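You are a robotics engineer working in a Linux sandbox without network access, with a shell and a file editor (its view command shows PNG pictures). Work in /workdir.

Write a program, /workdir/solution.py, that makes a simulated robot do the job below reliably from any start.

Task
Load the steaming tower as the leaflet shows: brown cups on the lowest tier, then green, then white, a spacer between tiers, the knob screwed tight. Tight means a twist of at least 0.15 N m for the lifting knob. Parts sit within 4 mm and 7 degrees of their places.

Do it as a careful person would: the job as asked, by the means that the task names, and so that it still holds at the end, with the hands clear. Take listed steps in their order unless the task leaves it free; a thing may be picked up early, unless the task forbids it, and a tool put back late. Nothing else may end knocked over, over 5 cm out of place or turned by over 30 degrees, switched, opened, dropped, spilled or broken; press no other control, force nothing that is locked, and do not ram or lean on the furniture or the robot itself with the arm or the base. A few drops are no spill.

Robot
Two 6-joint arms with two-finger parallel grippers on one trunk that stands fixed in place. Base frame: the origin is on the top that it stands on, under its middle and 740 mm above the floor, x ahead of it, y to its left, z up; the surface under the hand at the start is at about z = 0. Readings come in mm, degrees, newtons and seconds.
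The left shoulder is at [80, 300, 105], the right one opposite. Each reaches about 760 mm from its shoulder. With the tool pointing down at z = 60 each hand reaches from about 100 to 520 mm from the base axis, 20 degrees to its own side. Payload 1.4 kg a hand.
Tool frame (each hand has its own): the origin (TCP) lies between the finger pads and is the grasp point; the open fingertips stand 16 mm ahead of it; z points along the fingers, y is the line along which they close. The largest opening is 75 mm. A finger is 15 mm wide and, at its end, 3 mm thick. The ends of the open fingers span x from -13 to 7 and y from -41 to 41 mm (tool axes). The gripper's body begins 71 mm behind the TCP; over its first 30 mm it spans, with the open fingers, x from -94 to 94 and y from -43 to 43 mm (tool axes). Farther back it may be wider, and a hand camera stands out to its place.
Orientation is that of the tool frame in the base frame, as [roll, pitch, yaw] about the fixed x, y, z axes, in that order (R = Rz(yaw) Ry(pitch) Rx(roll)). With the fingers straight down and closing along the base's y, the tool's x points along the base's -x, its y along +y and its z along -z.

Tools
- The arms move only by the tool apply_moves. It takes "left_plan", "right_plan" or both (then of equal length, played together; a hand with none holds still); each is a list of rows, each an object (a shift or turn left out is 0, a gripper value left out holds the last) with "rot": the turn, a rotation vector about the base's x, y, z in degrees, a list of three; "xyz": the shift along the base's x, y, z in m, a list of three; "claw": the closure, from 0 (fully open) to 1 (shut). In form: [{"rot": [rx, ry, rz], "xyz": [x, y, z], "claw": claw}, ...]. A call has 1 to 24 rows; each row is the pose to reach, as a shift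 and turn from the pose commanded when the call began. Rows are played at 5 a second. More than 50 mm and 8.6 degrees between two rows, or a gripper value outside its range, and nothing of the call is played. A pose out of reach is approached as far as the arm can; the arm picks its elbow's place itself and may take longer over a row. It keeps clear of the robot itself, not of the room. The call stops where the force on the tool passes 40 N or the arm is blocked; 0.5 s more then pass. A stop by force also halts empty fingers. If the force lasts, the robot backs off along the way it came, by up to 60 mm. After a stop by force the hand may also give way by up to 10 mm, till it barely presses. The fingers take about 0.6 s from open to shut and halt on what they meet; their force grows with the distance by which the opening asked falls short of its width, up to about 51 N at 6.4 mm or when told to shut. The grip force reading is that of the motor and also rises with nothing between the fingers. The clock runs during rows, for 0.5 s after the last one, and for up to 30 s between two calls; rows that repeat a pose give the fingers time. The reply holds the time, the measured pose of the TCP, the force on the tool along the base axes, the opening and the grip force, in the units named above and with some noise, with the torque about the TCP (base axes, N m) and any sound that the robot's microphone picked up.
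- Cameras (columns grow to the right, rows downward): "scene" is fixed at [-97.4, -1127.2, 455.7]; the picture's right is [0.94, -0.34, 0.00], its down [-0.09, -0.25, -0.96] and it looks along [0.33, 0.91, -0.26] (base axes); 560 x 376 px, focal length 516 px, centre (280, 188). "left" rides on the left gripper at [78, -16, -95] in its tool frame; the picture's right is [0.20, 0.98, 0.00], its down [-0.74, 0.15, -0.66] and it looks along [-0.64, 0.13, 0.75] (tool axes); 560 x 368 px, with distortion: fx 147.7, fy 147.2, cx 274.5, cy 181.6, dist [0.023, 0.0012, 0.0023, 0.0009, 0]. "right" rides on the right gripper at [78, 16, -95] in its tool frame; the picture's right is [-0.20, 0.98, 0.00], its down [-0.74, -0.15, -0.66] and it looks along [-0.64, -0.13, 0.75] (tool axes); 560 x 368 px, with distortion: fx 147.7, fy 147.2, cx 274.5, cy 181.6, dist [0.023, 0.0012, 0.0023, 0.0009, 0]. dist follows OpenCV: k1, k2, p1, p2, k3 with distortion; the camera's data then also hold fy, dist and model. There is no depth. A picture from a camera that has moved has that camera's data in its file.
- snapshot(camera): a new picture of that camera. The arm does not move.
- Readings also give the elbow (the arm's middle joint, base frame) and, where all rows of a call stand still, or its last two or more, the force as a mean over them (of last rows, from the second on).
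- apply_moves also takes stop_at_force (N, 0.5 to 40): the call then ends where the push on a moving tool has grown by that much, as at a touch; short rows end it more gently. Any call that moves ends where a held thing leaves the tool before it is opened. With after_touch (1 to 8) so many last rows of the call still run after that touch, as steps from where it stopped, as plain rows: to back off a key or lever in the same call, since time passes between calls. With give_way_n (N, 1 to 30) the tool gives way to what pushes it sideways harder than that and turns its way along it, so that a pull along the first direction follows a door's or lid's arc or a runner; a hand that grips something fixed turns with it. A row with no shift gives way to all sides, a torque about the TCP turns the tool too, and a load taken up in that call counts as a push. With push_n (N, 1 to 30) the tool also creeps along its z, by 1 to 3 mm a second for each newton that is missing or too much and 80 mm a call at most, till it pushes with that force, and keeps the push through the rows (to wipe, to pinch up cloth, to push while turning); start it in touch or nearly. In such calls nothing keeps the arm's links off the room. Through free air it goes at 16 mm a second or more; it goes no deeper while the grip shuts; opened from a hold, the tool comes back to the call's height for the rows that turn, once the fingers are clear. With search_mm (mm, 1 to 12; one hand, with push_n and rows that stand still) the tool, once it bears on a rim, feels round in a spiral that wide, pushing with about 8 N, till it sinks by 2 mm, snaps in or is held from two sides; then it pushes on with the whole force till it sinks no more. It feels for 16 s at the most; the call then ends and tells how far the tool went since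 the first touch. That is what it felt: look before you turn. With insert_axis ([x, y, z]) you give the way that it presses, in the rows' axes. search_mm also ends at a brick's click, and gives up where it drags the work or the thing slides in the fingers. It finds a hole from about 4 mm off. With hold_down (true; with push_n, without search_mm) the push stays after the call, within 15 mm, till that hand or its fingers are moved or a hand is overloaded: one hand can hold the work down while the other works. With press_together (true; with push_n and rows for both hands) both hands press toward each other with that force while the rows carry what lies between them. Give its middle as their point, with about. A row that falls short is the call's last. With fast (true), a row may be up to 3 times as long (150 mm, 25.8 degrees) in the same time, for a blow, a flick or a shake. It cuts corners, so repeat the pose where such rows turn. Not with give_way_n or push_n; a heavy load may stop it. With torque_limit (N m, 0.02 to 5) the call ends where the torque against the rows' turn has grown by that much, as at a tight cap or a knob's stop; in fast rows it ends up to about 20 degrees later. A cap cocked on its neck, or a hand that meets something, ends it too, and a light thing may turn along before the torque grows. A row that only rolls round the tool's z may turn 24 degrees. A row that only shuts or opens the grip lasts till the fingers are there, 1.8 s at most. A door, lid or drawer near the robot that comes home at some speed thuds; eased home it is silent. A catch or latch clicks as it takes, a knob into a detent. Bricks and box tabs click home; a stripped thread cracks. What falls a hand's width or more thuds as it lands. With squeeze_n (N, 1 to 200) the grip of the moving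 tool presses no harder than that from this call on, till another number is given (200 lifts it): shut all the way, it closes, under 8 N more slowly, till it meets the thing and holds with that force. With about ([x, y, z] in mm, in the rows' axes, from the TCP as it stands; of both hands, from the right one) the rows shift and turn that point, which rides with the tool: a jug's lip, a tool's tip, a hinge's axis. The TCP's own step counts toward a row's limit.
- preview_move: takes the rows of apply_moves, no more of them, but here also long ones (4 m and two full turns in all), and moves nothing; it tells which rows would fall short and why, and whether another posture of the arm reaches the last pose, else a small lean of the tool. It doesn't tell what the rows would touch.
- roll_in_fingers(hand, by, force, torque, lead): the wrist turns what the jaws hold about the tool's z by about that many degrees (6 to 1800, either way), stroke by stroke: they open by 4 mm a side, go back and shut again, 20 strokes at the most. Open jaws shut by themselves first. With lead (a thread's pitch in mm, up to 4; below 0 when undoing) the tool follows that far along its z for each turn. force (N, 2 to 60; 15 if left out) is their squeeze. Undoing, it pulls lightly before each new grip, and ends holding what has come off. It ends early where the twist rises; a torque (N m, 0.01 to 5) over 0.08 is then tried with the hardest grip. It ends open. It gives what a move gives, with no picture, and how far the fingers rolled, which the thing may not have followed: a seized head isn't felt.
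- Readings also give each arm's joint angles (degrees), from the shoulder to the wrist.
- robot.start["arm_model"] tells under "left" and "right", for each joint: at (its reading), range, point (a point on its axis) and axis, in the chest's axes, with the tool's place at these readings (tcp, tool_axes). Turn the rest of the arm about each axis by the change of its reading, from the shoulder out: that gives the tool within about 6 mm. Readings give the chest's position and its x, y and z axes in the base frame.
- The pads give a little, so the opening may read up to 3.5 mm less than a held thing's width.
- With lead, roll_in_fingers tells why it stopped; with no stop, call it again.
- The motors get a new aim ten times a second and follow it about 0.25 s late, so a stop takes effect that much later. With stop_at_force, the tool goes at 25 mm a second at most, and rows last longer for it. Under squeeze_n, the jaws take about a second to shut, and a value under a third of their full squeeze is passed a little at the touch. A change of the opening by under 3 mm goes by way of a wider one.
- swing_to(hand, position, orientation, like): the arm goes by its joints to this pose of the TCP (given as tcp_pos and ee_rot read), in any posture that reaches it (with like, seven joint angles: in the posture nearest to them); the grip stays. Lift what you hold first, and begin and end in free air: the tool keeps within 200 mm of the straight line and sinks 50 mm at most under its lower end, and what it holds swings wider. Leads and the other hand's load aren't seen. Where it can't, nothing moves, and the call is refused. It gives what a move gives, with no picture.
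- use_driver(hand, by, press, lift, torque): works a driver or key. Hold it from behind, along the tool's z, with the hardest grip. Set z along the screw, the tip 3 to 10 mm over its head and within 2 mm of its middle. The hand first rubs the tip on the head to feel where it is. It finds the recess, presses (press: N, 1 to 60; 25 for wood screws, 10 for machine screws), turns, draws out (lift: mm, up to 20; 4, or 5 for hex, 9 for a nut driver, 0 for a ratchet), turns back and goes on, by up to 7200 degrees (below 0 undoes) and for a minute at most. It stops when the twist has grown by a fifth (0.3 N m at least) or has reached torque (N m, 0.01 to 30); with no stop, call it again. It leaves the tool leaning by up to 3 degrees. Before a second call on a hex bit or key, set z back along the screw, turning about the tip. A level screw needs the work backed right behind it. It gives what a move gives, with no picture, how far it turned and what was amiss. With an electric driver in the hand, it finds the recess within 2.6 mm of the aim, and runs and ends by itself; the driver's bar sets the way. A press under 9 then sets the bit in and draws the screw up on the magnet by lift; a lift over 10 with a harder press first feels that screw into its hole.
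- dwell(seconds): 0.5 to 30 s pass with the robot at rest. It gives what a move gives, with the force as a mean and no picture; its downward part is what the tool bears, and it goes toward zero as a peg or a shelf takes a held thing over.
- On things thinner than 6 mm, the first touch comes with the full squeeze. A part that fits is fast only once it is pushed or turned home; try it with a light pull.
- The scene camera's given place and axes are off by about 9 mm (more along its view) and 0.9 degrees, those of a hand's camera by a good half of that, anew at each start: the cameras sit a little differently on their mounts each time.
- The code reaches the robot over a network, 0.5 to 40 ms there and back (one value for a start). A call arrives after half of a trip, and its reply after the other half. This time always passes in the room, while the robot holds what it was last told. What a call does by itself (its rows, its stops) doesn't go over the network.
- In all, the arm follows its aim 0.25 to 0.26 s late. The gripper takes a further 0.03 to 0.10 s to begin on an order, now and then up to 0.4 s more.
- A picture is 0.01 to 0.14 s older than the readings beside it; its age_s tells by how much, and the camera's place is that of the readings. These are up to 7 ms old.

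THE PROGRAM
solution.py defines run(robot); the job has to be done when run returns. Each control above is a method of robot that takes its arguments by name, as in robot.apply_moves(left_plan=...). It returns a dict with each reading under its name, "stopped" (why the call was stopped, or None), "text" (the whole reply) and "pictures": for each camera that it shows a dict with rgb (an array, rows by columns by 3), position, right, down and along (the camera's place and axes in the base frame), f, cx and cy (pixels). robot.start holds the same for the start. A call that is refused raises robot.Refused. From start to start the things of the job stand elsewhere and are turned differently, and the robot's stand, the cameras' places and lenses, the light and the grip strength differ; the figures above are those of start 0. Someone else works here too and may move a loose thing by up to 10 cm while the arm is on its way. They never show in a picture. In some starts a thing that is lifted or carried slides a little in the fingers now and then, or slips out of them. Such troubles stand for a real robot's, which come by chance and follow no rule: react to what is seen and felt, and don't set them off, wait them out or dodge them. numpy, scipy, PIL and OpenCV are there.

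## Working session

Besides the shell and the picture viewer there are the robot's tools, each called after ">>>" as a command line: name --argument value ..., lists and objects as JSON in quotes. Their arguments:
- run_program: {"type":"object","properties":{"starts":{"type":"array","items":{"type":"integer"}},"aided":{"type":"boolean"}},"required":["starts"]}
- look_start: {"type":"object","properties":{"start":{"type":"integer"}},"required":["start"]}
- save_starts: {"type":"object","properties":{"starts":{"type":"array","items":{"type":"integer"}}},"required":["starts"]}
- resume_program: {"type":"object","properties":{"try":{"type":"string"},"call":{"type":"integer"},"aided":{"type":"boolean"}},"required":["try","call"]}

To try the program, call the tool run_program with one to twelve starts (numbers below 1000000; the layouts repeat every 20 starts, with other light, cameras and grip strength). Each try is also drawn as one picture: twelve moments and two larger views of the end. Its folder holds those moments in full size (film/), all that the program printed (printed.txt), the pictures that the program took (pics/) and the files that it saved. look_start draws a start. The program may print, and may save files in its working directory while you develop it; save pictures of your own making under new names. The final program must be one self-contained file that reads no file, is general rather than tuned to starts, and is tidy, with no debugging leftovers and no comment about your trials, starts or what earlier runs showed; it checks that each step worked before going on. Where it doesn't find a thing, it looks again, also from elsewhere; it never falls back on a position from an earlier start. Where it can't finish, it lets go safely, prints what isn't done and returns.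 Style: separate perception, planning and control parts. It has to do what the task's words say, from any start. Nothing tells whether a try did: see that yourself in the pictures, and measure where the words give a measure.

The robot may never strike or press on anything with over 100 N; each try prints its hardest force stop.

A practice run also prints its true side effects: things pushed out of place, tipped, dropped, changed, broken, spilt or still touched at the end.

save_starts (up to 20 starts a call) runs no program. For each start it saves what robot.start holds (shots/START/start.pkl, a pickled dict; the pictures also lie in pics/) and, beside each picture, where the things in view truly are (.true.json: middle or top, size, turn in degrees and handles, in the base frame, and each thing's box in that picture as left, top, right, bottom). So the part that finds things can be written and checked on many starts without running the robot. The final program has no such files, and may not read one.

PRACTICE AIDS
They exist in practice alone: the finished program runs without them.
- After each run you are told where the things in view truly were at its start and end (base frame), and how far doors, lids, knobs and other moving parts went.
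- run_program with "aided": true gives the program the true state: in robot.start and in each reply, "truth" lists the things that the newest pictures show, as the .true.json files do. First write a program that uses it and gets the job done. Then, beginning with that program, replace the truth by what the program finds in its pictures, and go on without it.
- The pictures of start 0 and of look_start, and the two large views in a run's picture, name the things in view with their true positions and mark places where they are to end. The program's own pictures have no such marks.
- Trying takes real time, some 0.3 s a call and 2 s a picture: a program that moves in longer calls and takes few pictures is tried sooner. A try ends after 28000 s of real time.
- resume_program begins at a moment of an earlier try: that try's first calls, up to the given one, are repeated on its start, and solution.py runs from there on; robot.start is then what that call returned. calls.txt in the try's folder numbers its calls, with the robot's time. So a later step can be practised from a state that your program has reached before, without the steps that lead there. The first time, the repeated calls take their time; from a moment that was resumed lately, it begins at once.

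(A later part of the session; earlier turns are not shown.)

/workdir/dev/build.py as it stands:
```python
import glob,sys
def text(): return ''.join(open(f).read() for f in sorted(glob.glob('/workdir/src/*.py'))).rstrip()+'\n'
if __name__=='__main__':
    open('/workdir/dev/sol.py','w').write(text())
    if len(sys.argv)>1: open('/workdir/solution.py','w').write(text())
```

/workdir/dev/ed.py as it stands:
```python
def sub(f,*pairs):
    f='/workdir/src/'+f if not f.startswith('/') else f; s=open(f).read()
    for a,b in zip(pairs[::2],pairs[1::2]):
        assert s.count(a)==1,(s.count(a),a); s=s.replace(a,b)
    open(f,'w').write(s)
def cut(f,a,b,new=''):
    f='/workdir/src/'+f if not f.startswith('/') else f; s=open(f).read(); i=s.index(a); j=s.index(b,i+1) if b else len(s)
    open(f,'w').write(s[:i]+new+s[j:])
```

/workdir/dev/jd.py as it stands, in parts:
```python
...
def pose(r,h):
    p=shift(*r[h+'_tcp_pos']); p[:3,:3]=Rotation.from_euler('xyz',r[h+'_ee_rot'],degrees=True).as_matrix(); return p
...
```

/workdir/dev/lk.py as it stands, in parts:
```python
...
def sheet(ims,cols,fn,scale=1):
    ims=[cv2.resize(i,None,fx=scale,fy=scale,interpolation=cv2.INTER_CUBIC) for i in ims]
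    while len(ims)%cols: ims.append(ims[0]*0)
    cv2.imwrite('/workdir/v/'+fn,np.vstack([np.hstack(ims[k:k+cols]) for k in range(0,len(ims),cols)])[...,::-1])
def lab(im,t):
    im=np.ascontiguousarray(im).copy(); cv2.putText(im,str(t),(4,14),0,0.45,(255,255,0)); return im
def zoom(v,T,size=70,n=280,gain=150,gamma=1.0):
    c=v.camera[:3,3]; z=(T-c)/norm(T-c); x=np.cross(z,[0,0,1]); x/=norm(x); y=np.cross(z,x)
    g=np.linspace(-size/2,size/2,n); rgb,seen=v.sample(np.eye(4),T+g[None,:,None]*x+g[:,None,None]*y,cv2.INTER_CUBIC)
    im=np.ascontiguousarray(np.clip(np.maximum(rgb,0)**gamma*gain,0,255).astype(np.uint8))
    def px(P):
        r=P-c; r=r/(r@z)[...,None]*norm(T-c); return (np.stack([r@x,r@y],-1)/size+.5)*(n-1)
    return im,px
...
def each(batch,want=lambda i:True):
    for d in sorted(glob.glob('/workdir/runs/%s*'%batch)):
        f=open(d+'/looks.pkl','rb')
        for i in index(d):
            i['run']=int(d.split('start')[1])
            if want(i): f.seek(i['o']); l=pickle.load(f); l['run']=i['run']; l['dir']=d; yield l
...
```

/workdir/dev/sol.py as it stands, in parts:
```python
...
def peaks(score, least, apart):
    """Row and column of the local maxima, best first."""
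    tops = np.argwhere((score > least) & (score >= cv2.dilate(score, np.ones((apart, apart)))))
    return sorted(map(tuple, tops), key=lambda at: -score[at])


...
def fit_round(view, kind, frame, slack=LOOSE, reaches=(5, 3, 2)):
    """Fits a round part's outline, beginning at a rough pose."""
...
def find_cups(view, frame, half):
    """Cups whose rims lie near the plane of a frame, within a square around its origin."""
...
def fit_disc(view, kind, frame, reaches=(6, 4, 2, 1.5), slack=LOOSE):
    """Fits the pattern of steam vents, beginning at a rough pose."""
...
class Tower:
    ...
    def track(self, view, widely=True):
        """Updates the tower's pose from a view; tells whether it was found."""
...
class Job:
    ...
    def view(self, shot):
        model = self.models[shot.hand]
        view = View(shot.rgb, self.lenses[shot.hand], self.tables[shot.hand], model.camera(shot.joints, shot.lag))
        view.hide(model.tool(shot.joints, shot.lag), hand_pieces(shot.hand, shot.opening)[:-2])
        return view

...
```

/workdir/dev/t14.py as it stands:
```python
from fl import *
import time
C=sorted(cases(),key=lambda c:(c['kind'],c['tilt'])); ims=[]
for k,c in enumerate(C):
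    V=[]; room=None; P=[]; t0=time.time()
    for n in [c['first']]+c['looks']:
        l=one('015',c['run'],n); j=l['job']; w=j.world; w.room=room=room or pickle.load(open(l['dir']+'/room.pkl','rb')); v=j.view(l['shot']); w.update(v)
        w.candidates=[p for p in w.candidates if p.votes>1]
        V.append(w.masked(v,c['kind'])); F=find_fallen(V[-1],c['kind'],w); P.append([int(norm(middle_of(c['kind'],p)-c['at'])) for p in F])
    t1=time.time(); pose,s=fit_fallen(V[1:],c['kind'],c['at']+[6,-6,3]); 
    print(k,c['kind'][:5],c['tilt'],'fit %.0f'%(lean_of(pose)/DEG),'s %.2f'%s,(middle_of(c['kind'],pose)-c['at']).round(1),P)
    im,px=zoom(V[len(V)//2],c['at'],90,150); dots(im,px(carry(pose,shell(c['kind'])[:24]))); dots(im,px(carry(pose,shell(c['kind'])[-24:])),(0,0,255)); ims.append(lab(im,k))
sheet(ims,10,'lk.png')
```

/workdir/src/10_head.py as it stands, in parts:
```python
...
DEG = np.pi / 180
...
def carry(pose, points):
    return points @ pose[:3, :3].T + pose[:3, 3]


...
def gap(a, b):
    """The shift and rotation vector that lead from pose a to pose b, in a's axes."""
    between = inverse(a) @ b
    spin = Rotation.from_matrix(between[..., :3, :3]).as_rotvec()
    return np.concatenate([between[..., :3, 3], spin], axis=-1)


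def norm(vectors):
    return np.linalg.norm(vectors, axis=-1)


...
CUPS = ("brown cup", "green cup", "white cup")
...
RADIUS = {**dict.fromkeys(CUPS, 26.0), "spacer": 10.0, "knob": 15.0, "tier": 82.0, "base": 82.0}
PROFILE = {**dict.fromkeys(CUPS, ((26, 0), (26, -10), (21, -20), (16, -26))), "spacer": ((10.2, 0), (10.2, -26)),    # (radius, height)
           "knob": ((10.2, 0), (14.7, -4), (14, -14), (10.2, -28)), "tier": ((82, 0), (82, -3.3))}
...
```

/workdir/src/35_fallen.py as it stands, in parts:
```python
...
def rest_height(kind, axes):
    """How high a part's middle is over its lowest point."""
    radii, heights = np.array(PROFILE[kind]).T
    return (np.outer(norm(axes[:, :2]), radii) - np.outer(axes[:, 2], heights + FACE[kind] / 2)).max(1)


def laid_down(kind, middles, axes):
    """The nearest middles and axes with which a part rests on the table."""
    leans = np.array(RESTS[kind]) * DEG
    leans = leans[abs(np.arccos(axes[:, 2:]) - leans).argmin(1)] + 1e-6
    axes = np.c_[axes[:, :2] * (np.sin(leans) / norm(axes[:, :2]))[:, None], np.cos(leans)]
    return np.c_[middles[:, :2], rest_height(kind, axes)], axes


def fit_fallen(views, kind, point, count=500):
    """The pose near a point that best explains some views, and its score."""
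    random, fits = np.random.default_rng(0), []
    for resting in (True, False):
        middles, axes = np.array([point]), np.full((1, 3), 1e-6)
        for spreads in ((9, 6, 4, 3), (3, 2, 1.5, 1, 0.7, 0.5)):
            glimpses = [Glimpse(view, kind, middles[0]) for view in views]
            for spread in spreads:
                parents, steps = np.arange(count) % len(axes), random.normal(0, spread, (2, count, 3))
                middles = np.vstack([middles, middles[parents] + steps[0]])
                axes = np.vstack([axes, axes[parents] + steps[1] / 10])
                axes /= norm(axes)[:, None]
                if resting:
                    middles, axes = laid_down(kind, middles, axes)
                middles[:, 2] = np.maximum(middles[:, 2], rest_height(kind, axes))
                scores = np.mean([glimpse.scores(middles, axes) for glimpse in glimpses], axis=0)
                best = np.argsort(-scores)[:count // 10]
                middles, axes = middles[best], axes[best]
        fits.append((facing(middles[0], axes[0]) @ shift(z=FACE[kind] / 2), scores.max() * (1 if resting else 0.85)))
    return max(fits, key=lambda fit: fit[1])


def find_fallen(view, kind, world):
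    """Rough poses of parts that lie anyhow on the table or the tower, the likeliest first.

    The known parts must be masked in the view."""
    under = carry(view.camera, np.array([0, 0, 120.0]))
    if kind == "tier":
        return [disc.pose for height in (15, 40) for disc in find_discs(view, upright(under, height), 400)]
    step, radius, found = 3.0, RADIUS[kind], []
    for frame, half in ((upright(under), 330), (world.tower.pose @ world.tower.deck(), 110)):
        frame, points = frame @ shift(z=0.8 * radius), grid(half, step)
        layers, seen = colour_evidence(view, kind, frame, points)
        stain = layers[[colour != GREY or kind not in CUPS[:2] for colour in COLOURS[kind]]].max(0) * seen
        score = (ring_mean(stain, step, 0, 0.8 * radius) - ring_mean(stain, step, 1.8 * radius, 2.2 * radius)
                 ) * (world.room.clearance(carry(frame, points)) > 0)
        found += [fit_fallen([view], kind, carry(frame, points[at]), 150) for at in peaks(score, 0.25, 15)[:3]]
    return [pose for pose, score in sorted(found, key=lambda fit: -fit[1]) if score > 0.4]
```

View /workdir/v/lk.png

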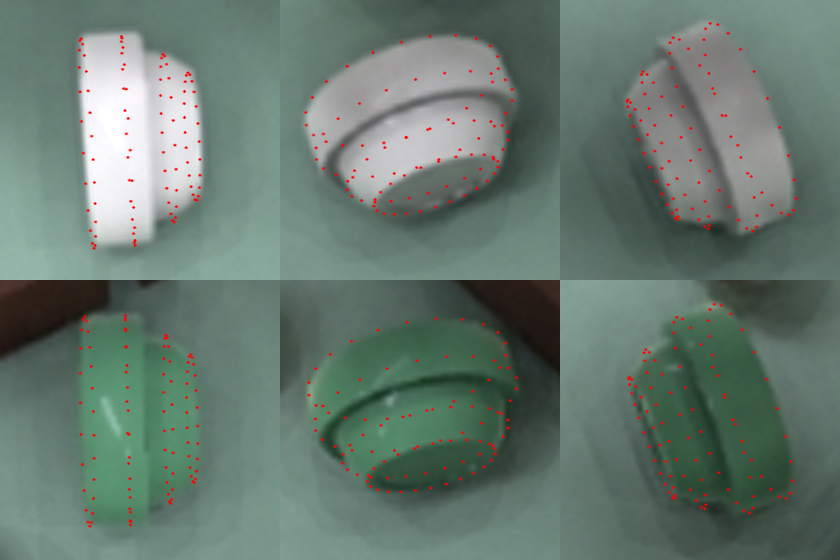

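```bash
cd /workdir/dev; python - <<'E'
from ed import *
sub('10_head.py','((26, 0), (26, -10), (21, -20), (16, -26))','((26, 0), (26, -14), (16, -26))')
sub('35_fallen.py','''def laid_down(kind, middles, axes):
    """The nearest middles and axes with which a part rests on the table."""''','''def laid_down(kind, middles, axes, floor):
    """The nearest middles and axes with which a part rests on a level floor."""''','rest_height(kind, axes)], axes','floor + rest_height(kind, axes)], axes',
'''def fit_fallen(views, kind, point, count=500):
    """The pose near a point that best explains some views, and its score."""
    random, fits = np.random.default_rng(0), []
    for resting in (True, False):
''','''def fit_fallen(views, kind, point, tower, count=500):
    """The pose near a point that best explains some views, and its score."""
    random, fits, deck = np.random.default_rng(0), [], (tower.pose @ tower.deck())[:3, 3]
    floor = deck[2] * (norm((point - deck)[:2]) < RADIUS["tier"])
    for resting in (True, False):
''','laid_down(kind, middles, axes)\n','laid_down(kind, middles, axes, floor)\n','carry(frame, points[at]), 150) for at in peaks(score, 0.25, 15)[:3]]','carry(frame, points[at]), world.tower, 150)\n                  for at in peaks(score, 0.25, 15)[:3]]')
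sub('/workdir/dev/t14.py',"[6,-6,3])","[6,-6,3],w.tower)")
E
python build.py; cat > t15.py <<'E'
from lk import *
import collections
R=collections.defaultdict(list); ims=[]
for l in each('014',lambda i:i['tag'].endswith(('add/place','place/screw')) and i['stack'] and (i['stack']==17 or 'screw' not in i['tag'])):
    j=l['job']; v=j.view(l['shot']); t=j.world.tower; ok=t.track(v); p=t.stack[-1]; seat=t.pose@p.pose; k=p.kind
    if k in CUPS: f=min([c for c in find_cups(v,seat,30) if c.kind==k],key=lambda c:norm(gap(seat,c.pose)[:2]),default=None)
    elif k=='tier': f=fit_disc(v,k,seat)
    else: f=fit_round(v,k,seat,(1,1,8,0,0,0),(4,3,2))
    g=gap(seat,f.pose) if f else np.full(6,99.)
    R[k].append([norm(g[:2]),g[2],norm(g[3:5])/DEG,f.share if f else 0,ok])
    if not f or norm(g[:3])>4 or (k in('spacer','knob') and len(R[k])<4): im,px=zoom(v,seat[:3,3],100,180); ims.append(lab(im,(l['run'],l['n'],bool(f))))
for k,r in R.items(): r=np.array(r); print(k,len(r),'miss',(r[:,0]>50).sum(),'untracked',(r[:,4]==0).sum(),*np.percentile(r[r[:,0]<50,:4],[0,5,50,95,100],0).T)
print(len(ims)); sheet(ims[:32],8,'lk.png')
E
python t15.py; python t14.py | cut -c1-120
```

```text
knob 8 miss 0 untracked 0 [0.62 0.64 1.04 1.44 1.5 ] [0.96 1.07 1.88 2.34 2.37] [0. 0. 0. 0. 0.] [0.83 0.83 0.94 1.   1.  ]
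3
0 brown 47 fit 50 s 0.69 [ 1.1  0.8 -0.4] [[5], [1, 0], [248, 260, 324], [1]]
1 brown 50 fit 50 s 0.74 [ 0.2  0.6 -0.4] [[3], [0, 84, 89], [0, 303], [1]]
2 brown 50 fit 50 s 0.55 [ 0.5 -0.3 -0.4] [[4], [1], [157, 156], [1]]
3 brown 50 fit 50 s 0.53 [ 1.9 -1.5 -0.4] [[6], [2], [], [3]]
4 brown 50 fit 50 s 0.65 [ 2.  -0.4 -0.4] [[17], [1], [2], [1]]
5 brown 50 fit 50 s 0.71 [ 2.5 -0.5 -0.4] [[5], [1], [1], [3]]
6 brown 50 fit 50 s 0.65 [-2.4 -3.2 -0.4] [[5, 5], [4, 4, 4, 3, 4], [3, 3, 3], [3, 3]]
7 brown 50 fit 50 s 0.73 [-3.7 -3.2 -0.4] [[8], [6], [4], [4]]
8 brown 50 fit 50 s 0.54 [-2.2 -1.1 -0.4] [[2, 267], [2, 254, 220], [245, 236], [2]]
9 brown 60 fit 50 s 0.62 [-0.1 -1.1 -2.4] [[], [3], [2, 3], [2, 2, 2, 2]]
10 brown 148 fit 90 s 0.46 [5.7 3.8 1. ] [[2], [25], [29], [22]]
11 brown 180 fit 180 s 0.76 [0.3 2.  0. ] [[], [1, 0, 1], [3, 3], [1, 1]]
12 green 10 fit 0 s 0.59 [ 3.4  0.8 -3. ] [[], [4, 4], [4, 5], []]
13 green 50 fit 50 s 0.77 [ 0.6  0.4 -0.4] [[5, 4], [0], [1], [0]]
14 green 50 fit 50 s 0.73 [ 0.9  0.1 -0.4] [[7, 14], [1], [1], [1]]
15 green 50 fit 50 s 0.78 [-4.6 -2.6 -0.4] [[8, 8], [6], [5], [4]]
16 green 67 fit 68 s 0.59 [-2.5 -2.1 -1.4] [[8, 8], [7, 8], [5, 2], [6, 6]]
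17 green 90 fit 90 s 0.84 [-0.8  0.6  0. ] [[167, 2, 166], [0], [1, 164], [0, 167, 167]]
18 green 143 fit 144 s 0.68 [-0.7  1.2  0.3] [[6], [15], [6], [14]]
19 green 180 fit 180 s 0.70 [ 1.7 -0.4  0.3] [[7, 8], [15, 4], [14, 15], [0, 1]]
20 green 180 fit 180 s 0.90 [ 0.  -1.1  0. ] [[0], [1], [0], [3]]
21 green 180 fit 180 s 0.78 [15.6  3.4  0. ] [[4], [15], [18], [16]]
22 space 90 fit 90 s 0.67 [1.2 1.3 0.2] [[449], [26, 1, 282], [2, 1], [1, 457, 333]]
23 space 90 fit 90 s 0.72 [3.3 2.4 0.2] [[223, 268], [27, 31, 80, 80, 355], [6, 5, 80, 80, 317], [3, 4, 4, 79, 79, 384]]
24 space 90 fit 90 s 0.67 [0.7 1.7 0.2] [[264, 262], [3, 3, 119], [3, 249, 156], [2, 116, 251]]
25 space 90 fit 102 s 0.65 [0.1 0.5 6.5] [[302, 148, 439], [2, 241], [4, 391, 301], [4, 386, 323]]
26 space 90 fit 90 s 0.72 [2.2 1.1 0.2] [[296, 341, 482, 438], [2, 186, 155], [3, 147]]
27 space 90 fit 90 s 0.68 [0.7 0.9 0.2] [[376, 234, 156], [4, 3, 235, 154, 151, 171], [1, 1, 303, 177, 177, 153], [1, 1,
28 space 90 fit 90 s 0.63 [ 1.6 -0.6  0.2] [[42, 235, 211], [0, 0, 218, 218], [3, 3, 3, 3, 355], [366, 387, 3]]
29 space 90 fit 90 s 0.52 [-3.6 -0.3  0.2] [[289, 409], [58, 300, 4, 4], [6, 6, 307, 212, 212, 426], [4, 4, 58, 361, 277
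30 space 180 fit 24 s 0.40 [ 0.8 -2.   8.6] [[126, 159], [205, 18, 8, 304], [14, 233, 464], [397]]
31 white 0 fit 50 s 0.16 [27.1  7.9 19.9] [[], [352], [347, 181], [187, 346]]
32 white 50 fit 50 s 0.77 [-0.2  0.6 -0.4] [[7, 420], [1, 216], [0], [1, 218, 325]]
33 white 50 fit 50 s 0.80 [ 0.4  0.1 -0.4] [[5], [0, 308, 316], [0, 302, 273], [1]]
34 white 50 fit 50 s 0.80 [ 0.3 -0.6 -0.4] [[5, 51], [0, 229], [0, 408], [0, 225]]
35 white 50 fit 50 s 0.72 [ 0.5  0.2 -0.4] [[5], [0, 290, 376], [1, 315], [1, 217, 232]]
36 white 50 fit 50 s 0.77 [-0.1  1.8 -0.4] [[6, 173], [0, 174], [1, 280, 244], [1, 151, 279]]
37 white 90 fit 90 s 0.87 [-4.1 -3.3  0. ] [[172, 155, 8], [6, 194, 332], [5, 171, 172], [3, 177, 188]]
38 white 180 fit 180 s 0.83 [-2.3 -3.3  0. ] [[6, 6, 6, 20], [5, 5, 278, 177], [3, 3], [2, 408, 271]]
```

```bash
cd /workdir; wc -l src/*.py; cat src/10_head.py src/15_model.py
```

```text
  162 src/10_head.py
   67 src/15_model.py
  340 src/20_view.py
  382 src/30_calib.py
  123 src/35_fallen.py
  421 src/40_plan.py
  196 src/50_control.py
  323 src/60_job.py
 2014 total
"""Loads the steaming tower: cups, spacers and tiers in the leaflet's order, then the knob.

Lengths are in mm, angles in radians, poses are 4 x 4 matrices in the base frame.
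The file has five parts: models, perception, planning, control and the job itself.
"""
import contextlib
import copy
import functools
import itertools
from dataclasses import dataclass, field

import cv2
import numpy as np
from scipy import ndimage
from scipy.optimize import least_squares
from scipy.spatial import ConvexHull
from scipy.spatial.transform import Rotation

# ======================================================================================
# Models: geometry, the parts, the arms
# ======================================================================================

DEG = np.pi / 180
QUARTER = np.pi / 2
X, Y, Z = range(3)


def turn(axis, angle):
    """The pose (or array of poses) turned about a coordinate axis."""
    angle = np.asarray(angle, float)
    pose = np.zeros(angle.shape + (4, 4))
    i, j = (axis + 1) % 3, (axis + 2) % 3
    pose[..., axis, axis] = pose[..., 3, 3] = 1
    pose[..., i, i] = pose[..., j, j] = np.cos(angle)
    pose[..., j, i] = np.sin(angle)
    pose[..., i, j] = -pose[..., j, i]
    return pose


def shift(x=0.0, y=0.0, z=0.0):
    pose = np.eye(4)
    pose[:3, 3] = x, y, z
    return pose


def inverse(pose):
    return np.linalg.inv(pose)


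def carry(pose, points):
    return points @ pose[:3, :3].T + pose[:3, 3]


def twist(step):
    """The pose made of a shift and a rotation vector."""
    pose = shift(*step[:3])
    pose[:3, :3] = Rotation.from_rotvec(step[3:]).as_matrix()
    return pose


def gap(a, b):
    """The shift and rotation vector that lead from pose a to pose b, in a's axes."""
    between = inverse(a) @ b
    spin = Rotation.from_matrix(between[..., :3, :3]).as_rotvec()
    return np.concatenate([between[..., :3, 3], spin], axis=-1)


def norm(vectors):
    return np.linalg.norm(vectors, axis=-1)


def wrap(angle, period=2 * np.pi):
    return (angle + period / 2) % period - period / 2


def yaw_of(pose):
    return np.arctan2(pose[1, 0], pose[0, 0])


def lean_of(pose):
    return np.arccos(np.clip(pose[2, 2], -1, 1))


def upright(xy, z=0.0, yaw=0.0):
    return shift(xy[0], xy[1], z) @ turn(Z, yaw)


def compass(count, start=0.0):
    """Level unit vectors, evenly spread."""
    angles = start + np.arange(count) * 2 * np.pi / count
    return np.c_[np.cos(angles), np.sin(angles), np.zeros(count)]


# A part's frame lies on its axis, in the face that the camera measures: the rim of a cup
# or spacer, the top of the knob, the upper side of a disc. FACE is its height over the foot.
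CUPS = ("brown cup", "green cup", "white cup")
FACE = {**dict.fromkeys(CUPS, 26.0), "spacer": 26.0, "knob": 28.0, "tier": 3.3, "base": 19.3}
RADIUS = {**dict.fromkeys(CUPS, 26.0), "spacer": 10.0, "knob": 15.0, "tier": 82.0, "base": 82.0}
PROFILE = {**dict.fromkeys(CUPS, ((26, 0), (26, -14), (16, -26))), "spacer": ((10.2, 0), (10.2, -26)),    # (radius, height)
           "knob": ((10.2, 0), (14.7, -4), (14, -14), (10.2, -28)), "tier": ((82, 0), (82, -3.3))}
WEIGHT = {**dict.fromkeys(CUPS, 0.5), "spacer": 0.2, "knob": 0.2, "tier": 2.7}     # N
DISCS = ("tier", "base")
HOLES = 50 * compass(4)
HOLE_RADIUS, HUB_RADIUS = 22.0, 12.0
HUB_TOP, COLLAR_TOP, POST_TOP, STUD_TOP, SEATED_RIM = 13.7, 13.7, 94.5, 112.7, 14.0    # over a disc's face
THREAD_LENGTH, PITCH = 6.3, 1.0
TIGHT = 0.15    # N m beyond what it takes to turn the loose knob
TIER_PLAY = 5 * DEG
VENTS = np.vstack([radius * compass(4, QUARTER / 2 + aside)
                   for radius, aside in ((30, 0), (46, 0), (60, 0), (72, 0.11), (72, -0.11))])

SIDE = {"left": -1, "right": 1}
UPPER_ARM, FOREARM, WRIST, TOOL = (0, 0, 264), (-60, 0, 245), (0, 0, 74.03), (44, 0, 166.27)
SHOULDER_OFFSET = 20.0
JOINT_LOW = np.array([-140, -88, 28, -88, -88, -118]) * DEG
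JOINT_HIGH = np.array([140, 118, 175, 88, 88, 118]) * DEG
MOUNT = {"left": twist([78, -16, -95, -0.5995, -0.4896, 1.3038]),
         "right": twist([78, 16, -95, -0.5135, -0.6330, 1.6895])}


def shell(kind):
    """Rings of points on a part's surface."""
    return np.vstack([radius * compass(24) + [0, 0, z] for radius, z in PROFILE[kind]])


def shoulder(hand):
    return np.array([60.0, -300.0 * SIDE[hand], 105.0])


def chain(joints):
    """Tool pose(s) relative to the arm's first joint."""
    q = np.moveaxis(np.asarray(joints), -1, 0)
    return (turn(Z, q[0]) @ shift(SHOULDER_OFFSET) @ turn(Y, q[1]) @ shift(*UPPER_ARM)
            @ turn(Y, q[2]) @ shift(*FOREARM) @ turn(Y, q[3]) @ shift(*WRIST)
            @ turn(X, q[4]) @ turn(Z, q[5]) @ shift(*TOOL))


def forward(hand, joints):
    """Tool pose(s) as the motors reckon them."""
    return shift(*shoulder(hand)) @ chain(joints)


def backward(hand, pose):
    """Joint angles for tool pose(s) as the motors reckon them, regardless of the joints' limits."""
    wrist = (pose @ shift(*-np.array(TOOL)))[..., :3, 3] - shoulder(hand)
    swing = np.arctan2(wrist[..., 1], wrist[..., 0])
    rest = turn(Z, -swing) @ pose
    pitch = np.arctan2(rest[..., 0, 2], rest[..., 2, 2]) % (2 * np.pi)
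    out = norm(wrist[..., :2]) - SHOULDER_OFFSET - WRIST[2] * np.sin(pitch)
    up = wrist[..., 2] - WRIST[2] * np.cos(pitch)
    upper, fore = norm(UPPER_ARM), norm(FOREARM)
    cosine = (out ** 2 + up ** 2 - upper ** 2 - fore ** 2) / (2 * upper * fore)
    bend = np.arccos(np.clip(cosine, -1, 1))
    lift = np.arctan2(out, up) - np.arctan2(fore * np.sin(bend), upper + fore * cosine)
    elbow = bend + np.arctan2(-FOREARM[0], FOREARM[2])
    return np.stack([swing, lift, elbow, pitch - lift - elbow, -np.arcsin(rest[..., 1, 2]),
                     np.arctan2(rest[..., 1, 0], rest[..., 1, 1])], axis=-1)


def within_limits(joints, margin=0.0):
    return ((joints > JOINT_LOW + margin) & (joints < JOINT_HIGH - margin)).all(axis=-1)


def gravity_torques(joints):
    """Rough load of the arm's own weight on each joint, in N m."""
    pitch = np.cumsum(np.moveaxis(joints, -1, 0)[1:4], axis=0)
    hand = 1.3 * np.sin(pitch[2])
    fore = hand + 4.4 * np.sin(pitch[1] - 0.24)
    upper = fore + 7.8 * np.sin(pitch[0])
    return np.stack([0 * hand, upper, fore, hand, 0 * hand, 0 * hand], axis=-1)


class ArmModel:
    """Where an arm's tool and camera truly are, given its joint readings.

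    The errors are each joint's offset, its play and its give under load, then a twist of the
    arm's stand and a twist of the camera on its mount."""

    SPREAD = np.r_[np.r_[0.5, 0.7, 0.7, 2.5, 2.0, 2.5, [0.1] * 6, [0.15] * 6] * DEG,
                   10, 4, 3, np.r_[0.3, 1.2, 0.2] * DEG, 4, 4, 5, [0.5 * DEG] * 3]

    def __init__(self, hand, rest):
        self.hand = hand
        self.errors = np.zeros(len(self.SPREAD))
        self.expected = self.errors.copy()
        # The readings are truest at the rest posture: errors that move the TCP there are unlikely.
        drift = np.array([(self.tool(rest, nudge=1e-5 * unit) - self.tool(rest))[:3, 3] / 1e-5
                          for unit in np.eye(len(self.SPREAD))])
        self.certainty = np.diag(self.SPREAD ** -2.0) + drift @ drift.T

    def play(self, lag, nudge=0.0):
        return (self.errors + nudge)[6:12] * np.tanh(lag / (0.2 * DEG))

    def tool(self, joints, lag=0.0, nudge=0.0):
        offset, _, give, stand, _ = np.split(self.errors + nudge, 5)
        true = joints + offset + self.play(lag, nudge) + give * gravity_torques(joints)
        return shift(*shoulder(self.hand)) @ twist(stand) @ chain(true)

    def mount(self, nudge=0.0):
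        return MOUNT[self.hand] @ twist((self.errors + nudge)[-6:])

    def camera(self, joints, lag=0.0, nudge=0.0):
        return self.tool(joints, lag, nudge) @ self.mount(nudge)

    def joints(self, pose):
        """The joint readings at which the tool truly has the given pose(s)."""
        offset, _, give, stand, _ = np.split(self.errors, 5)
        foot = shift(*shoulder(self.hand))
        joints = backward(self.hand, foot @ inverse(foot @ twist(stand)) @ pose) - offset
        return joints - give * gravity_torques(joints - give * gravity_torques(joints))


def box(xs, ys, zs):
    return np.array(list(itertools.product(xs, ys, zs)), float)


def hand_pieces(hand, opening):
    """Corners of the convex pieces of a hand in its tool frame; the camera's own come last."""
    half, side = opening / 2, SIDE[hand]
    neck = box((-30, 7.5), (0, 8), [-15])
    finger = [np.r_[box((-5, 5), (0, 3), [16]), neck], np.r_[neck, box((-75, 7.5), (0, 24), [-55])],
              box((-94, 7.5), (0, 24), (-57, -70))]
    pieces = [(piece + [0, half, 0]) * [1, way, 1] for way in (-1, 1) for piece in finger]
    pieces += [box((-94, 7.5), (-38, 38), (-61, -71)), box((-86, -2), (-46, 46), (-71, -90))]
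    pieces += [np.vstack([31 * compass(12) + [-TOOL[0], 0, z] for z in (-98, -195)])]
    pieces += [carry(MOUNT[hand], box((-13, 13), (-13, 13), (-25, 0)))]
    pieces += [np.r_[box([-15], (-6, 6), (-112, -124)), box([85], 16 * side + np.r_[-6, 6], (-98, -110))]]
    return pieces
```

```bash
cd /workdir; cat src/20_view.py
```

```text
# ======================================================================================
# Perception: pictures
# ======================================================================================

# Colours as (log red/green, log blue/green), in a picture balanced on the table top.
TABLE = (-0.2, -0.07)
# The colour, and its spread, of a part's wall and of a cup's filling and topping.
GREY = ((0, 0), 0.09)
COLOURS = {"brown cup": (((0.44, -0.42), 0.2), GREY, ((0.12, -0.76), (0.14, 0.25))),
           "green cup": (((-0.47, -0.24), 0.11), ((-0.18, -0.32), (0.08, 0.13)), GREY),
           "white cup": (GREY, GREY, ((0.56, -0.57), 0.18)),
           "spacer": (GREY,), "knob": (GREY,)}


def tint(rgb):
    logs = np.log(np.maximum(rgb[..., :3], 0) + 0.03)
    return logs[..., ::2] - logs[..., 1:2]


def likeness(tints, colour, spread):
    away = (tints - np.float32(colour)) / np.float32(spread)
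    return np.exp(-0.5 * (away[..., 0] ** 2 + away[..., 1] ** 2))


def greyness(tints):
    """0 on the table, 1 on anything grey or warmer."""
    return np.clip(1 + (0.65 * tints[..., 0] + 0.35 * tints[..., 1]) / 0.155, 0, 1)


def bare(rgb):
    """Where the colours are those of the bare table."""
    return (likeness(tint(rgb), TABLE, (0.07, 0.05)) > 0.4) & (rgb[..., 1] > 0.5)


def brightness(rgb):
    return rgb[..., :3] @ np.float32([0.45, 0.35, 0.2])


def table_colour(rgb):
    """The mean colour of the table top: the commonest greenish one in the picture."""
    small = cv2.resize(rgb, None, fx=0.25, fy=0.25, interpolation=cv2.INTER_AREA)
    small = small.reshape(-1, 3).astype(np.float32)
    tints = tint(small / 140)
    weight = likeness(tints, TABLE, 0.06) * (small[:, 1] > 60)
    for spread in (0.04, 0.02, 0.02, 0.02):
        weight = likeness(tints, np.average(tints, 0, weight + 1e-9), spread) * (small[:, 1] > 60)
    return np.average(small, 0, weight + 1e-9)


def grid(half, step):
    """Points of a level square; columns run along x, rows along y."""
    line = np.arange(-round(half / step), round(half / step) + 1, dtype=np.float32) * step
    x, y = np.meshgrid(line, line)
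    return np.dstack([x, y, np.zeros_like(x)])


def ring_mean(image, step, inner, outer):
    radius = norm(grid(outer, step))
    kernel = ((radius >= inner) & (radius <= outer)).astype(np.float32)
    return cv2.filter2D(image.astype(np.float32), -1, kernel / kernel.sum(),
                        borderType=cv2.BORDER_CONSTANT)


def peaks(score, least, apart):
    """Row and column of the local maxima, best first."""
    tops = np.argwhere((score > least) & (score >= cv2.dilate(score, np.ones((apart, apart)))))
    return sorted(map(tuple, tops), key=lambda at: -score[at])


class Lens:
    def __init__(self, picture):
        self.focal = np.array([picture["f"], picture.get("fy", picture["f"])])
        self.centre = np.array([picture["cx"], picture["cy"]]) - 0.5
        self.distortion = picture.get("dist", np.zeros(5))

    def pixels(self, points):
        """Column and row of points in the camera's frame; those behind it land far outside."""
        depth = np.maximum(points[..., 2], 1e-3)
        x, y = np.clip(points[..., 0] / depth, -9, 9), np.clip(points[..., 1] / depth, -9, 9)
        k1, k2, p1, p2, k3 = self.distortion
        r = x * x + y * y
        gain = 1 + r * (k1 + r * (k2 + r * k3))
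        bent = np.stack([x * gain + 2 * p1 * x * y + p2 * (r + 2 * x * x),
                         y * gain + p1 * (r + 2 * y * y) + 2 * p2 * x * y], axis=-1)
        return bent * self.focal + self.centre


class View:
    """A hand camera's picture, balanced on the table, with the pose that it was taken from."""

    def __init__(self, rgb, lens, table, camera):
        balance = np.exp([TABLE[0], 0, TABLE[1]]) / table
        self.image = np.dstack([rgb * balance.astype(np.float32), np.ones(rgb.shape[:2])]).astype(np.float32)
        self.lens, self.camera = lens, camera

    def copy(self):
        return copy.deepcopy(self)

    def pixels(self, frame, points):
        return self.lens.pixels(carry(inverse(self.camera) @ frame, points))

    def eye(self, frame):
        return (inverse(frame) @ self.camera)[:3, 3]

    def sample(self, frame, points, method=cv2.INTER_LINEAR):
        """Colours at a 2-D array of points of a frame, and which of them can be seen."""
        values = cv2.remap(self.image, self.pixels(frame, points).astype(np.float32), None, method)
        return values[..., :3], values[..., 3] > 0.99

    def paint(self, mask, frame, pieces, value=1):
        """Marks in a mask where convex pieces, given by their corners, appear."""
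        for corners in pieces:
            local = carry(inverse(self.camera) @ frame, corners)
            local = local[local[:, 2] > 0.2 * norm(local)]
            if len(local) > 2:
                cv2.fillConvexPoly(mask, cv2.convexHull(self.lens.pixels(local).round().astype(np.int32)), value)

    def cover(self, frame, pieces, windows=()):
        mask = np.zeros(self.image.shape[:2], np.uint8)
        self.paint(mask, frame, pieces)
        self.paint(mask, frame, windows, 0)
        return mask

    def hide(self, frame, pieces, margin=1, windows=()):
        self.image[cv2.dilate(self.cover(frame, pieces, windows), np.ones((2 * margin + 1,) * 2)) > 0, 3] = 0

    def pixel_size(self, frame, points, ways):
        """How far an edge across each way must move to move by one pixel."""
        here = self.pixels(frame, points)
        out = self.pixels(frame, points + ways) - here
        along = self.pixels(frame, points + np.cross([0, 0, 1], ways)) - here
        return norm(along) / (abs(out[:, 0] * along[:, 1] - out[:, 1] * along[:, 0]) + 1e-9) + 1e-3


@dataclass
class Sighting:
    kind: str
    pose: np.ndarray
    information: np.ndarray     # inverse covariance of a twist of that pose
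    share: float                # how much of the part's outline or pattern was found


def adjust(view, frame, points, ways, offsets, slack, blur=0.0, roughness=0.05):
    """Moves a frame so that points of its plane appear shifted by offsets along their ways.

    slack bounds the six parts of the twist, blur a common bias of the offsets in pixels.
    Gives the new frame, its information matrix and which points agree with it."""
    ray = points - view.eye(frame)
    pull = ways - np.outer((ray * ways).sum(1) / ray[:, 2], [0, 0, 1])
    size = view.pixel_size(frame, points, ways)
    noise = 0.25 * size + roughness
    system = np.c_[pull, np.cross(points, pull), size] / noise[:, None]
    wanted = offsets / noise
    prior = np.diag(1 / (np.r_[slack, blur] + 1e-6) ** 2)
    weight = np.ones(len(points))
    for scale in (12, 8, 5, 3, 2, 2, 2):
        normal = system.T @ (system * weight[:, None])
        step = np.linalg.solve(normal + prior, system.T @ (weight * wanted))
        miss = system @ step - wanted
        weight = 1 / (1 + (miss / scale) ** 2) ** 2
    information = normal[:6, :6] - np.outer(normal[:6, 6], normal[6, :6]) / (normal + prior)[6, 6]
    return frame @ twist(step[:6]), information, abs(miss) < 2.5


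def radial_edges(view, frame, points, ways, reach, mix, order=1):
    """Offsets along ways to a colour mix's steepest fall (order 1) or sharpest ridge (order 2),
    where there is one, and where one could be seen."""
    steps = np.linspace(-reach - 1.5, reach + 1.5, 41)
    rgb, seen = view.sample(frame, points[:, None] + steps[:, None] * ways[:, None], cv2.INTER_CUBIC)
    pitch, levels = steps[1] - steps[0], rgb @ np.float32(mix)
    levels -= levels.mean(1, keepdims=True)
    mark = -ndimage.gaussian_filter1d(levels, 0.4 * order / pitch, order=order, mode="nearest")
    rows, best = np.arange(len(points)), mark[:, 1:-1].argmax(1) + 1
    before, top, after = (mark[rows, best + k] for k in (-1, 0, 1))
    offsets = steps[best] + pitch * np.clip(0.5 * (before - after) / (before - 2 * top + after - 1e-9), -1, 1)
    clear = ndimage.minimum_filter1d(seen, int(2 / pitch) | 1)[rows, best]
    strong = top * (view.pixel_size(frame, points, ways) / pitch) ** order > 0.03 / order ** 2
    return offsets, clear & strong & (abs(offsets) < reach), clear & seen[:, len(steps) // 2]


def outline(eye, circles, ways, choose):
    """Outline of coaxial circles (radius, height) as seen on the plane through the origin."""
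    radius, height = np.array(circles, float).T
    scale = eye[2] / (eye[2] - height)
    rims = (np.outer(1 - scale, eye * [1, 1, 0])[:, None] + (scale * radius)[:, None, None] * ways)
    return rims[choose((rims * ways).sum(2), axis=0), np.arange(len(ways))]


@dataclass(frozen=True)
class Outline:
    """The clearest outline of a round part."""
    circles: tuple
    choose: callable        # argmin for the circles' overlap, argmax for their hull
    mix: tuple              # of the colours that marks it
    order: int = 1          # 1 for an edge, 2 for a ridge
    roughness: float = 0.05


OUTLINES = {
    "brown cup": Outline(((24.1, -0.3), (23.0, -2.1)), np.argmin, (0, 0.5, 0.5)),
    "green cup": Outline(((24.0, -0.4), (22.85, -2.3)), np.argmin, (1, 0.5, -0.8)),
    "white cup": Outline(((12.55, -1.7),), np.argmax, (1, 0, -1), roughness=0.9),
    "spacer": Outline(((9.2, -0.5),), np.argmax, (1, 0, 0), order=2),
    "knob": Outline(PROFILE["knob"], np.argmax, (0, -1, 0), roughness=0.3),
}
RIM_WAYS = compass(48)
LOOSE, LEVEL, SLIDING = (40, 40, 40, 0.1, 0.1, 0.2), (40, 40, 0, 0, 0, 0.2), (0.2, 0.2, 5, 0, 0, 0)


def rim_offsets(view, kind, frame, reach):
    """Points of a round part's outline, their outward ways and how far out they are seen;
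    then how many points could have been seen."""
    mark = OUTLINES[kind]
    points = outline(view.eye(frame), mark.circles, RIM_WAYS, mark.choose)
    offsets, found, clear = radial_edges(view, frame, points, RIM_WAYS, reach + 2 * mark.roughness, mark.mix, mark.order)
    return points[found], RIM_WAYS[found], offsets[found], clear.sum()


def fit_round(view, kind, frame, slack=LOOSE, reaches=(5, 3, 2)):
    """Fits a round part's outline, beginning at a rough pose."""
    for reach in reaches:
        points, ways, offsets, _ = rim_offsets(view, kind, frame, reach)
        if len(points) < 16:
            return None
        frame, information, agree = adjust(view, frame, points, ways, offsets, (*slack[:5], 0), blur=0.4,
                                           roughness=OUTLINES[kind].roughness)
    information[5] = information[:, 5] = 0
    return Sighting(kind, frame, information / 3, agree.sum() / len(RIM_WAYS))


def find_cups(view, frame, half):
    """Cups whose rims lie near the plane of a frame, within a square around its origin."""
    step, points = 3.0, grid(half, 3.0)
    rgb, seen = view.sample(frame, points)
    tints, lit = tint(rgb), seen & (rgb.max(2) > 0.5)
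    cups = []
    for kind in CUPS:
        filling, topping = (likeness(tints, *colour) * lit for colour in COLOURS[kind][1:])
        score = ring_mean(topping, step, 0, 11) * ring_mean(filling, step, 16, 22)
        for at in peaks(score, 0.22, 13)[:8]:
            cup = fit_round(view, kind, frame @ shift(*points[at]))
            if cup and cup.share > 0.65:
                cups.append(cup)
    return cups


def find_spacers(view, frame, half):
    """Spacers: a grey ring round a dark bore, with the table or its mirror image all round."""
    step, points = 1.5, grid(half, 1.5)
    rgb, seen = view.sample(frame, points)
    tints, light = tint(rgb), np.log(rgb[..., 0] + 0.1)
    grey, warm = greyness(tints), tints[..., 0] > 0.07
    ring = ring_mean(light, step, 7.5, 10.5)
    score = (np.clip(ring - ring_mean(light, step, 0, 6), 0, 0.6)
             * np.clip(ring_mean(grey - 2 * warm, step, 7, 10.5) - 1.5 * ring_mean(grey * seen, step, 14, 20), 0, 1)
             * (ring > ring_mean(light, step, 14, 20) - 0.25) * (ring_mean(seen, step, 0, 12) > 0.99))
    spacers = [fit_round(view, "spacer", frame @ shift(*points[at]), LEVEL, (3, 2))
               for at in peaks(score, 0.08, 15)[:6]]
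    return [spacer for spacer in spacers if spacer and spacer.share > 0.6]


def find_knobs(view, frame, half):
    """Knobs: a round black head with little else that is black near it."""
    step, points = 2.0, grid(half, 2.0)
    rgb, seen = view.sample(frame @ shift(z=-8), points)
    light = brightness(rgb)
    around = ring_mean(light * seen, step, 26, 40) / (ring_mean(seen, step, 26, 40) + 1e-3)
    black = (light < 0.72 * around) & (norm(tint(rgb)) < 0.25)
    score = ring_mean(black & seen, step, 0, 15) - 2 * ring_mean((light < 0.4) & seen, step, 28, 36)
    knobs = [fit_round(view, "knob", frame @ shift(*points[at]), LEVEL, (6, 4, 3))
             for at in peaks(score, 0.45, 15)[:6]]
    return [knob for knob in knobs if knob and knob.share > 0.7]


def hollowness(light, size):
    """The least and the mean curvature of brightness: both are high on a dark spot of that size."""
    light = light - light.mean(axis=(-2, -1), keepdims=True)
    xx, yy, xy = (size ** 2 * ndimage.gaussian_filter(light, size, order, mode="nearest", axes=(-2, -1))
                  for order in ((0, 2), (2, 0), (1, 1)))
    return (xx + yy) / 2 - np.hypot((xx - yy) / 2, xy), (xx + yy) / 2


def vent_offsets(view, frame, reach):
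    """As rim_offsets, for a disc's steam vents; each counts twice, along x and along y."""
    step = 0.5
    window = grid(reach + 5, step)
    side, rim = len(window), 10
    rgb, seen = view.sample(frame, (VENTS[:, None, None] + window).reshape(-1, side, 3))
    light = np.log(brightness(rgb) + 0.06).reshape(-1, side, side)
    hollow, depth = hollowness(light, 1.6 / step)
    clear = ndimage.minimum_filter(seen.reshape(light.shape), (1, 13, 13))
    points, offsets = [], []
    for k, vent in enumerate(VENTS):
        inner = hollow[k, rim:-rim, rim:-rim]
        row, column = np.add(np.unravel_index(inner.argmax(), inner.shape), rim)
        inside = rim < min(row, column) and max(row, column) < side - rim - 1
        if inside and inner.max() > 0.02 and clear[k, row, column]:
            near = np.s_[row - 3:row + 4, column - 3:column + 4]
            weight = np.maximum(depth[k][near] - 0.6 * depth[k][near].max(), 0)
            points += [vent, vent]
            offsets += list(np.tensordot(weight, window[near][..., :2]) / weight.sum())
    ways = np.tile(np.eye(3)[:2], (len(points) // 2, 1))
    return np.reshape(points, (-1, 3)), ways, np.array(offsets), 2 * clear[:, side // 2, side // 2].sum()


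def fit_disc(view, kind, frame, reaches=(6, 4, 2, 1.5), slack=LOOSE):
    """Fits the pattern of steam vents, beginning at a rough pose."""
    for reach in reaches:
        points, ways, offsets, _ = vent_offsets(view, frame, reach)
        if len(points) < 12:
            return None
        frame, information, agree = adjust(view, frame, points, ways, offsets, slack)
    return Sighting(kind, frame, information, agree.reshape(-1, 2).all(1).sum() / len(VENTS))


def disc_template(step, yaw, scale):
    points = grid(100, step) / scale
    template = np.select([norm(points) < RADIUS["tier"], norm(points) < RADIUS["tier"] + 10], [1, -1])
    for hole in carry(turn(Z, yaw), HOLES):
        template[norm(points - hole) < HOLE_RADIUS] = -1
    return (template / abs(template).sum()).astype(np.float32)


def find_discs(view, frame, half, scales=(0.92, 1.0, 1.08)):
    """Empty discs near the plane of a frame, within a square around its origin."""
    step, points = 4.0, grid(half, 4.0)
    rgb, seen = view.sample(frame, points)
    metal = (np.clip(4 * greyness(tint(rgb)) - 2, -1, 1) * seen).astype(np.float32)
    shapes = list(itertools.product(np.arange(9) * QUARTER / 9, scales))
    scores = np.array([cv2.filter2D(metal, -1, disc_template(step, *shape), borderType=cv2.BORDER_CONSTANT)
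                       for shape in shapes])
    discs, eye = [], view.eye(frame)
    for at in peaks(scores.max(0), 0.42, 31)[:4]:
        yaw, scale = shapes[scores[:, at[0], at[1]].argmax()]
        disc = fit_disc(view, "tier", frame @ shift(*(eye + (points[at] - eye) / scale)) @ turn(Z, yaw))
        if disc and disc.share >= 0.45:
            discs.append(disc)
    return discs
```

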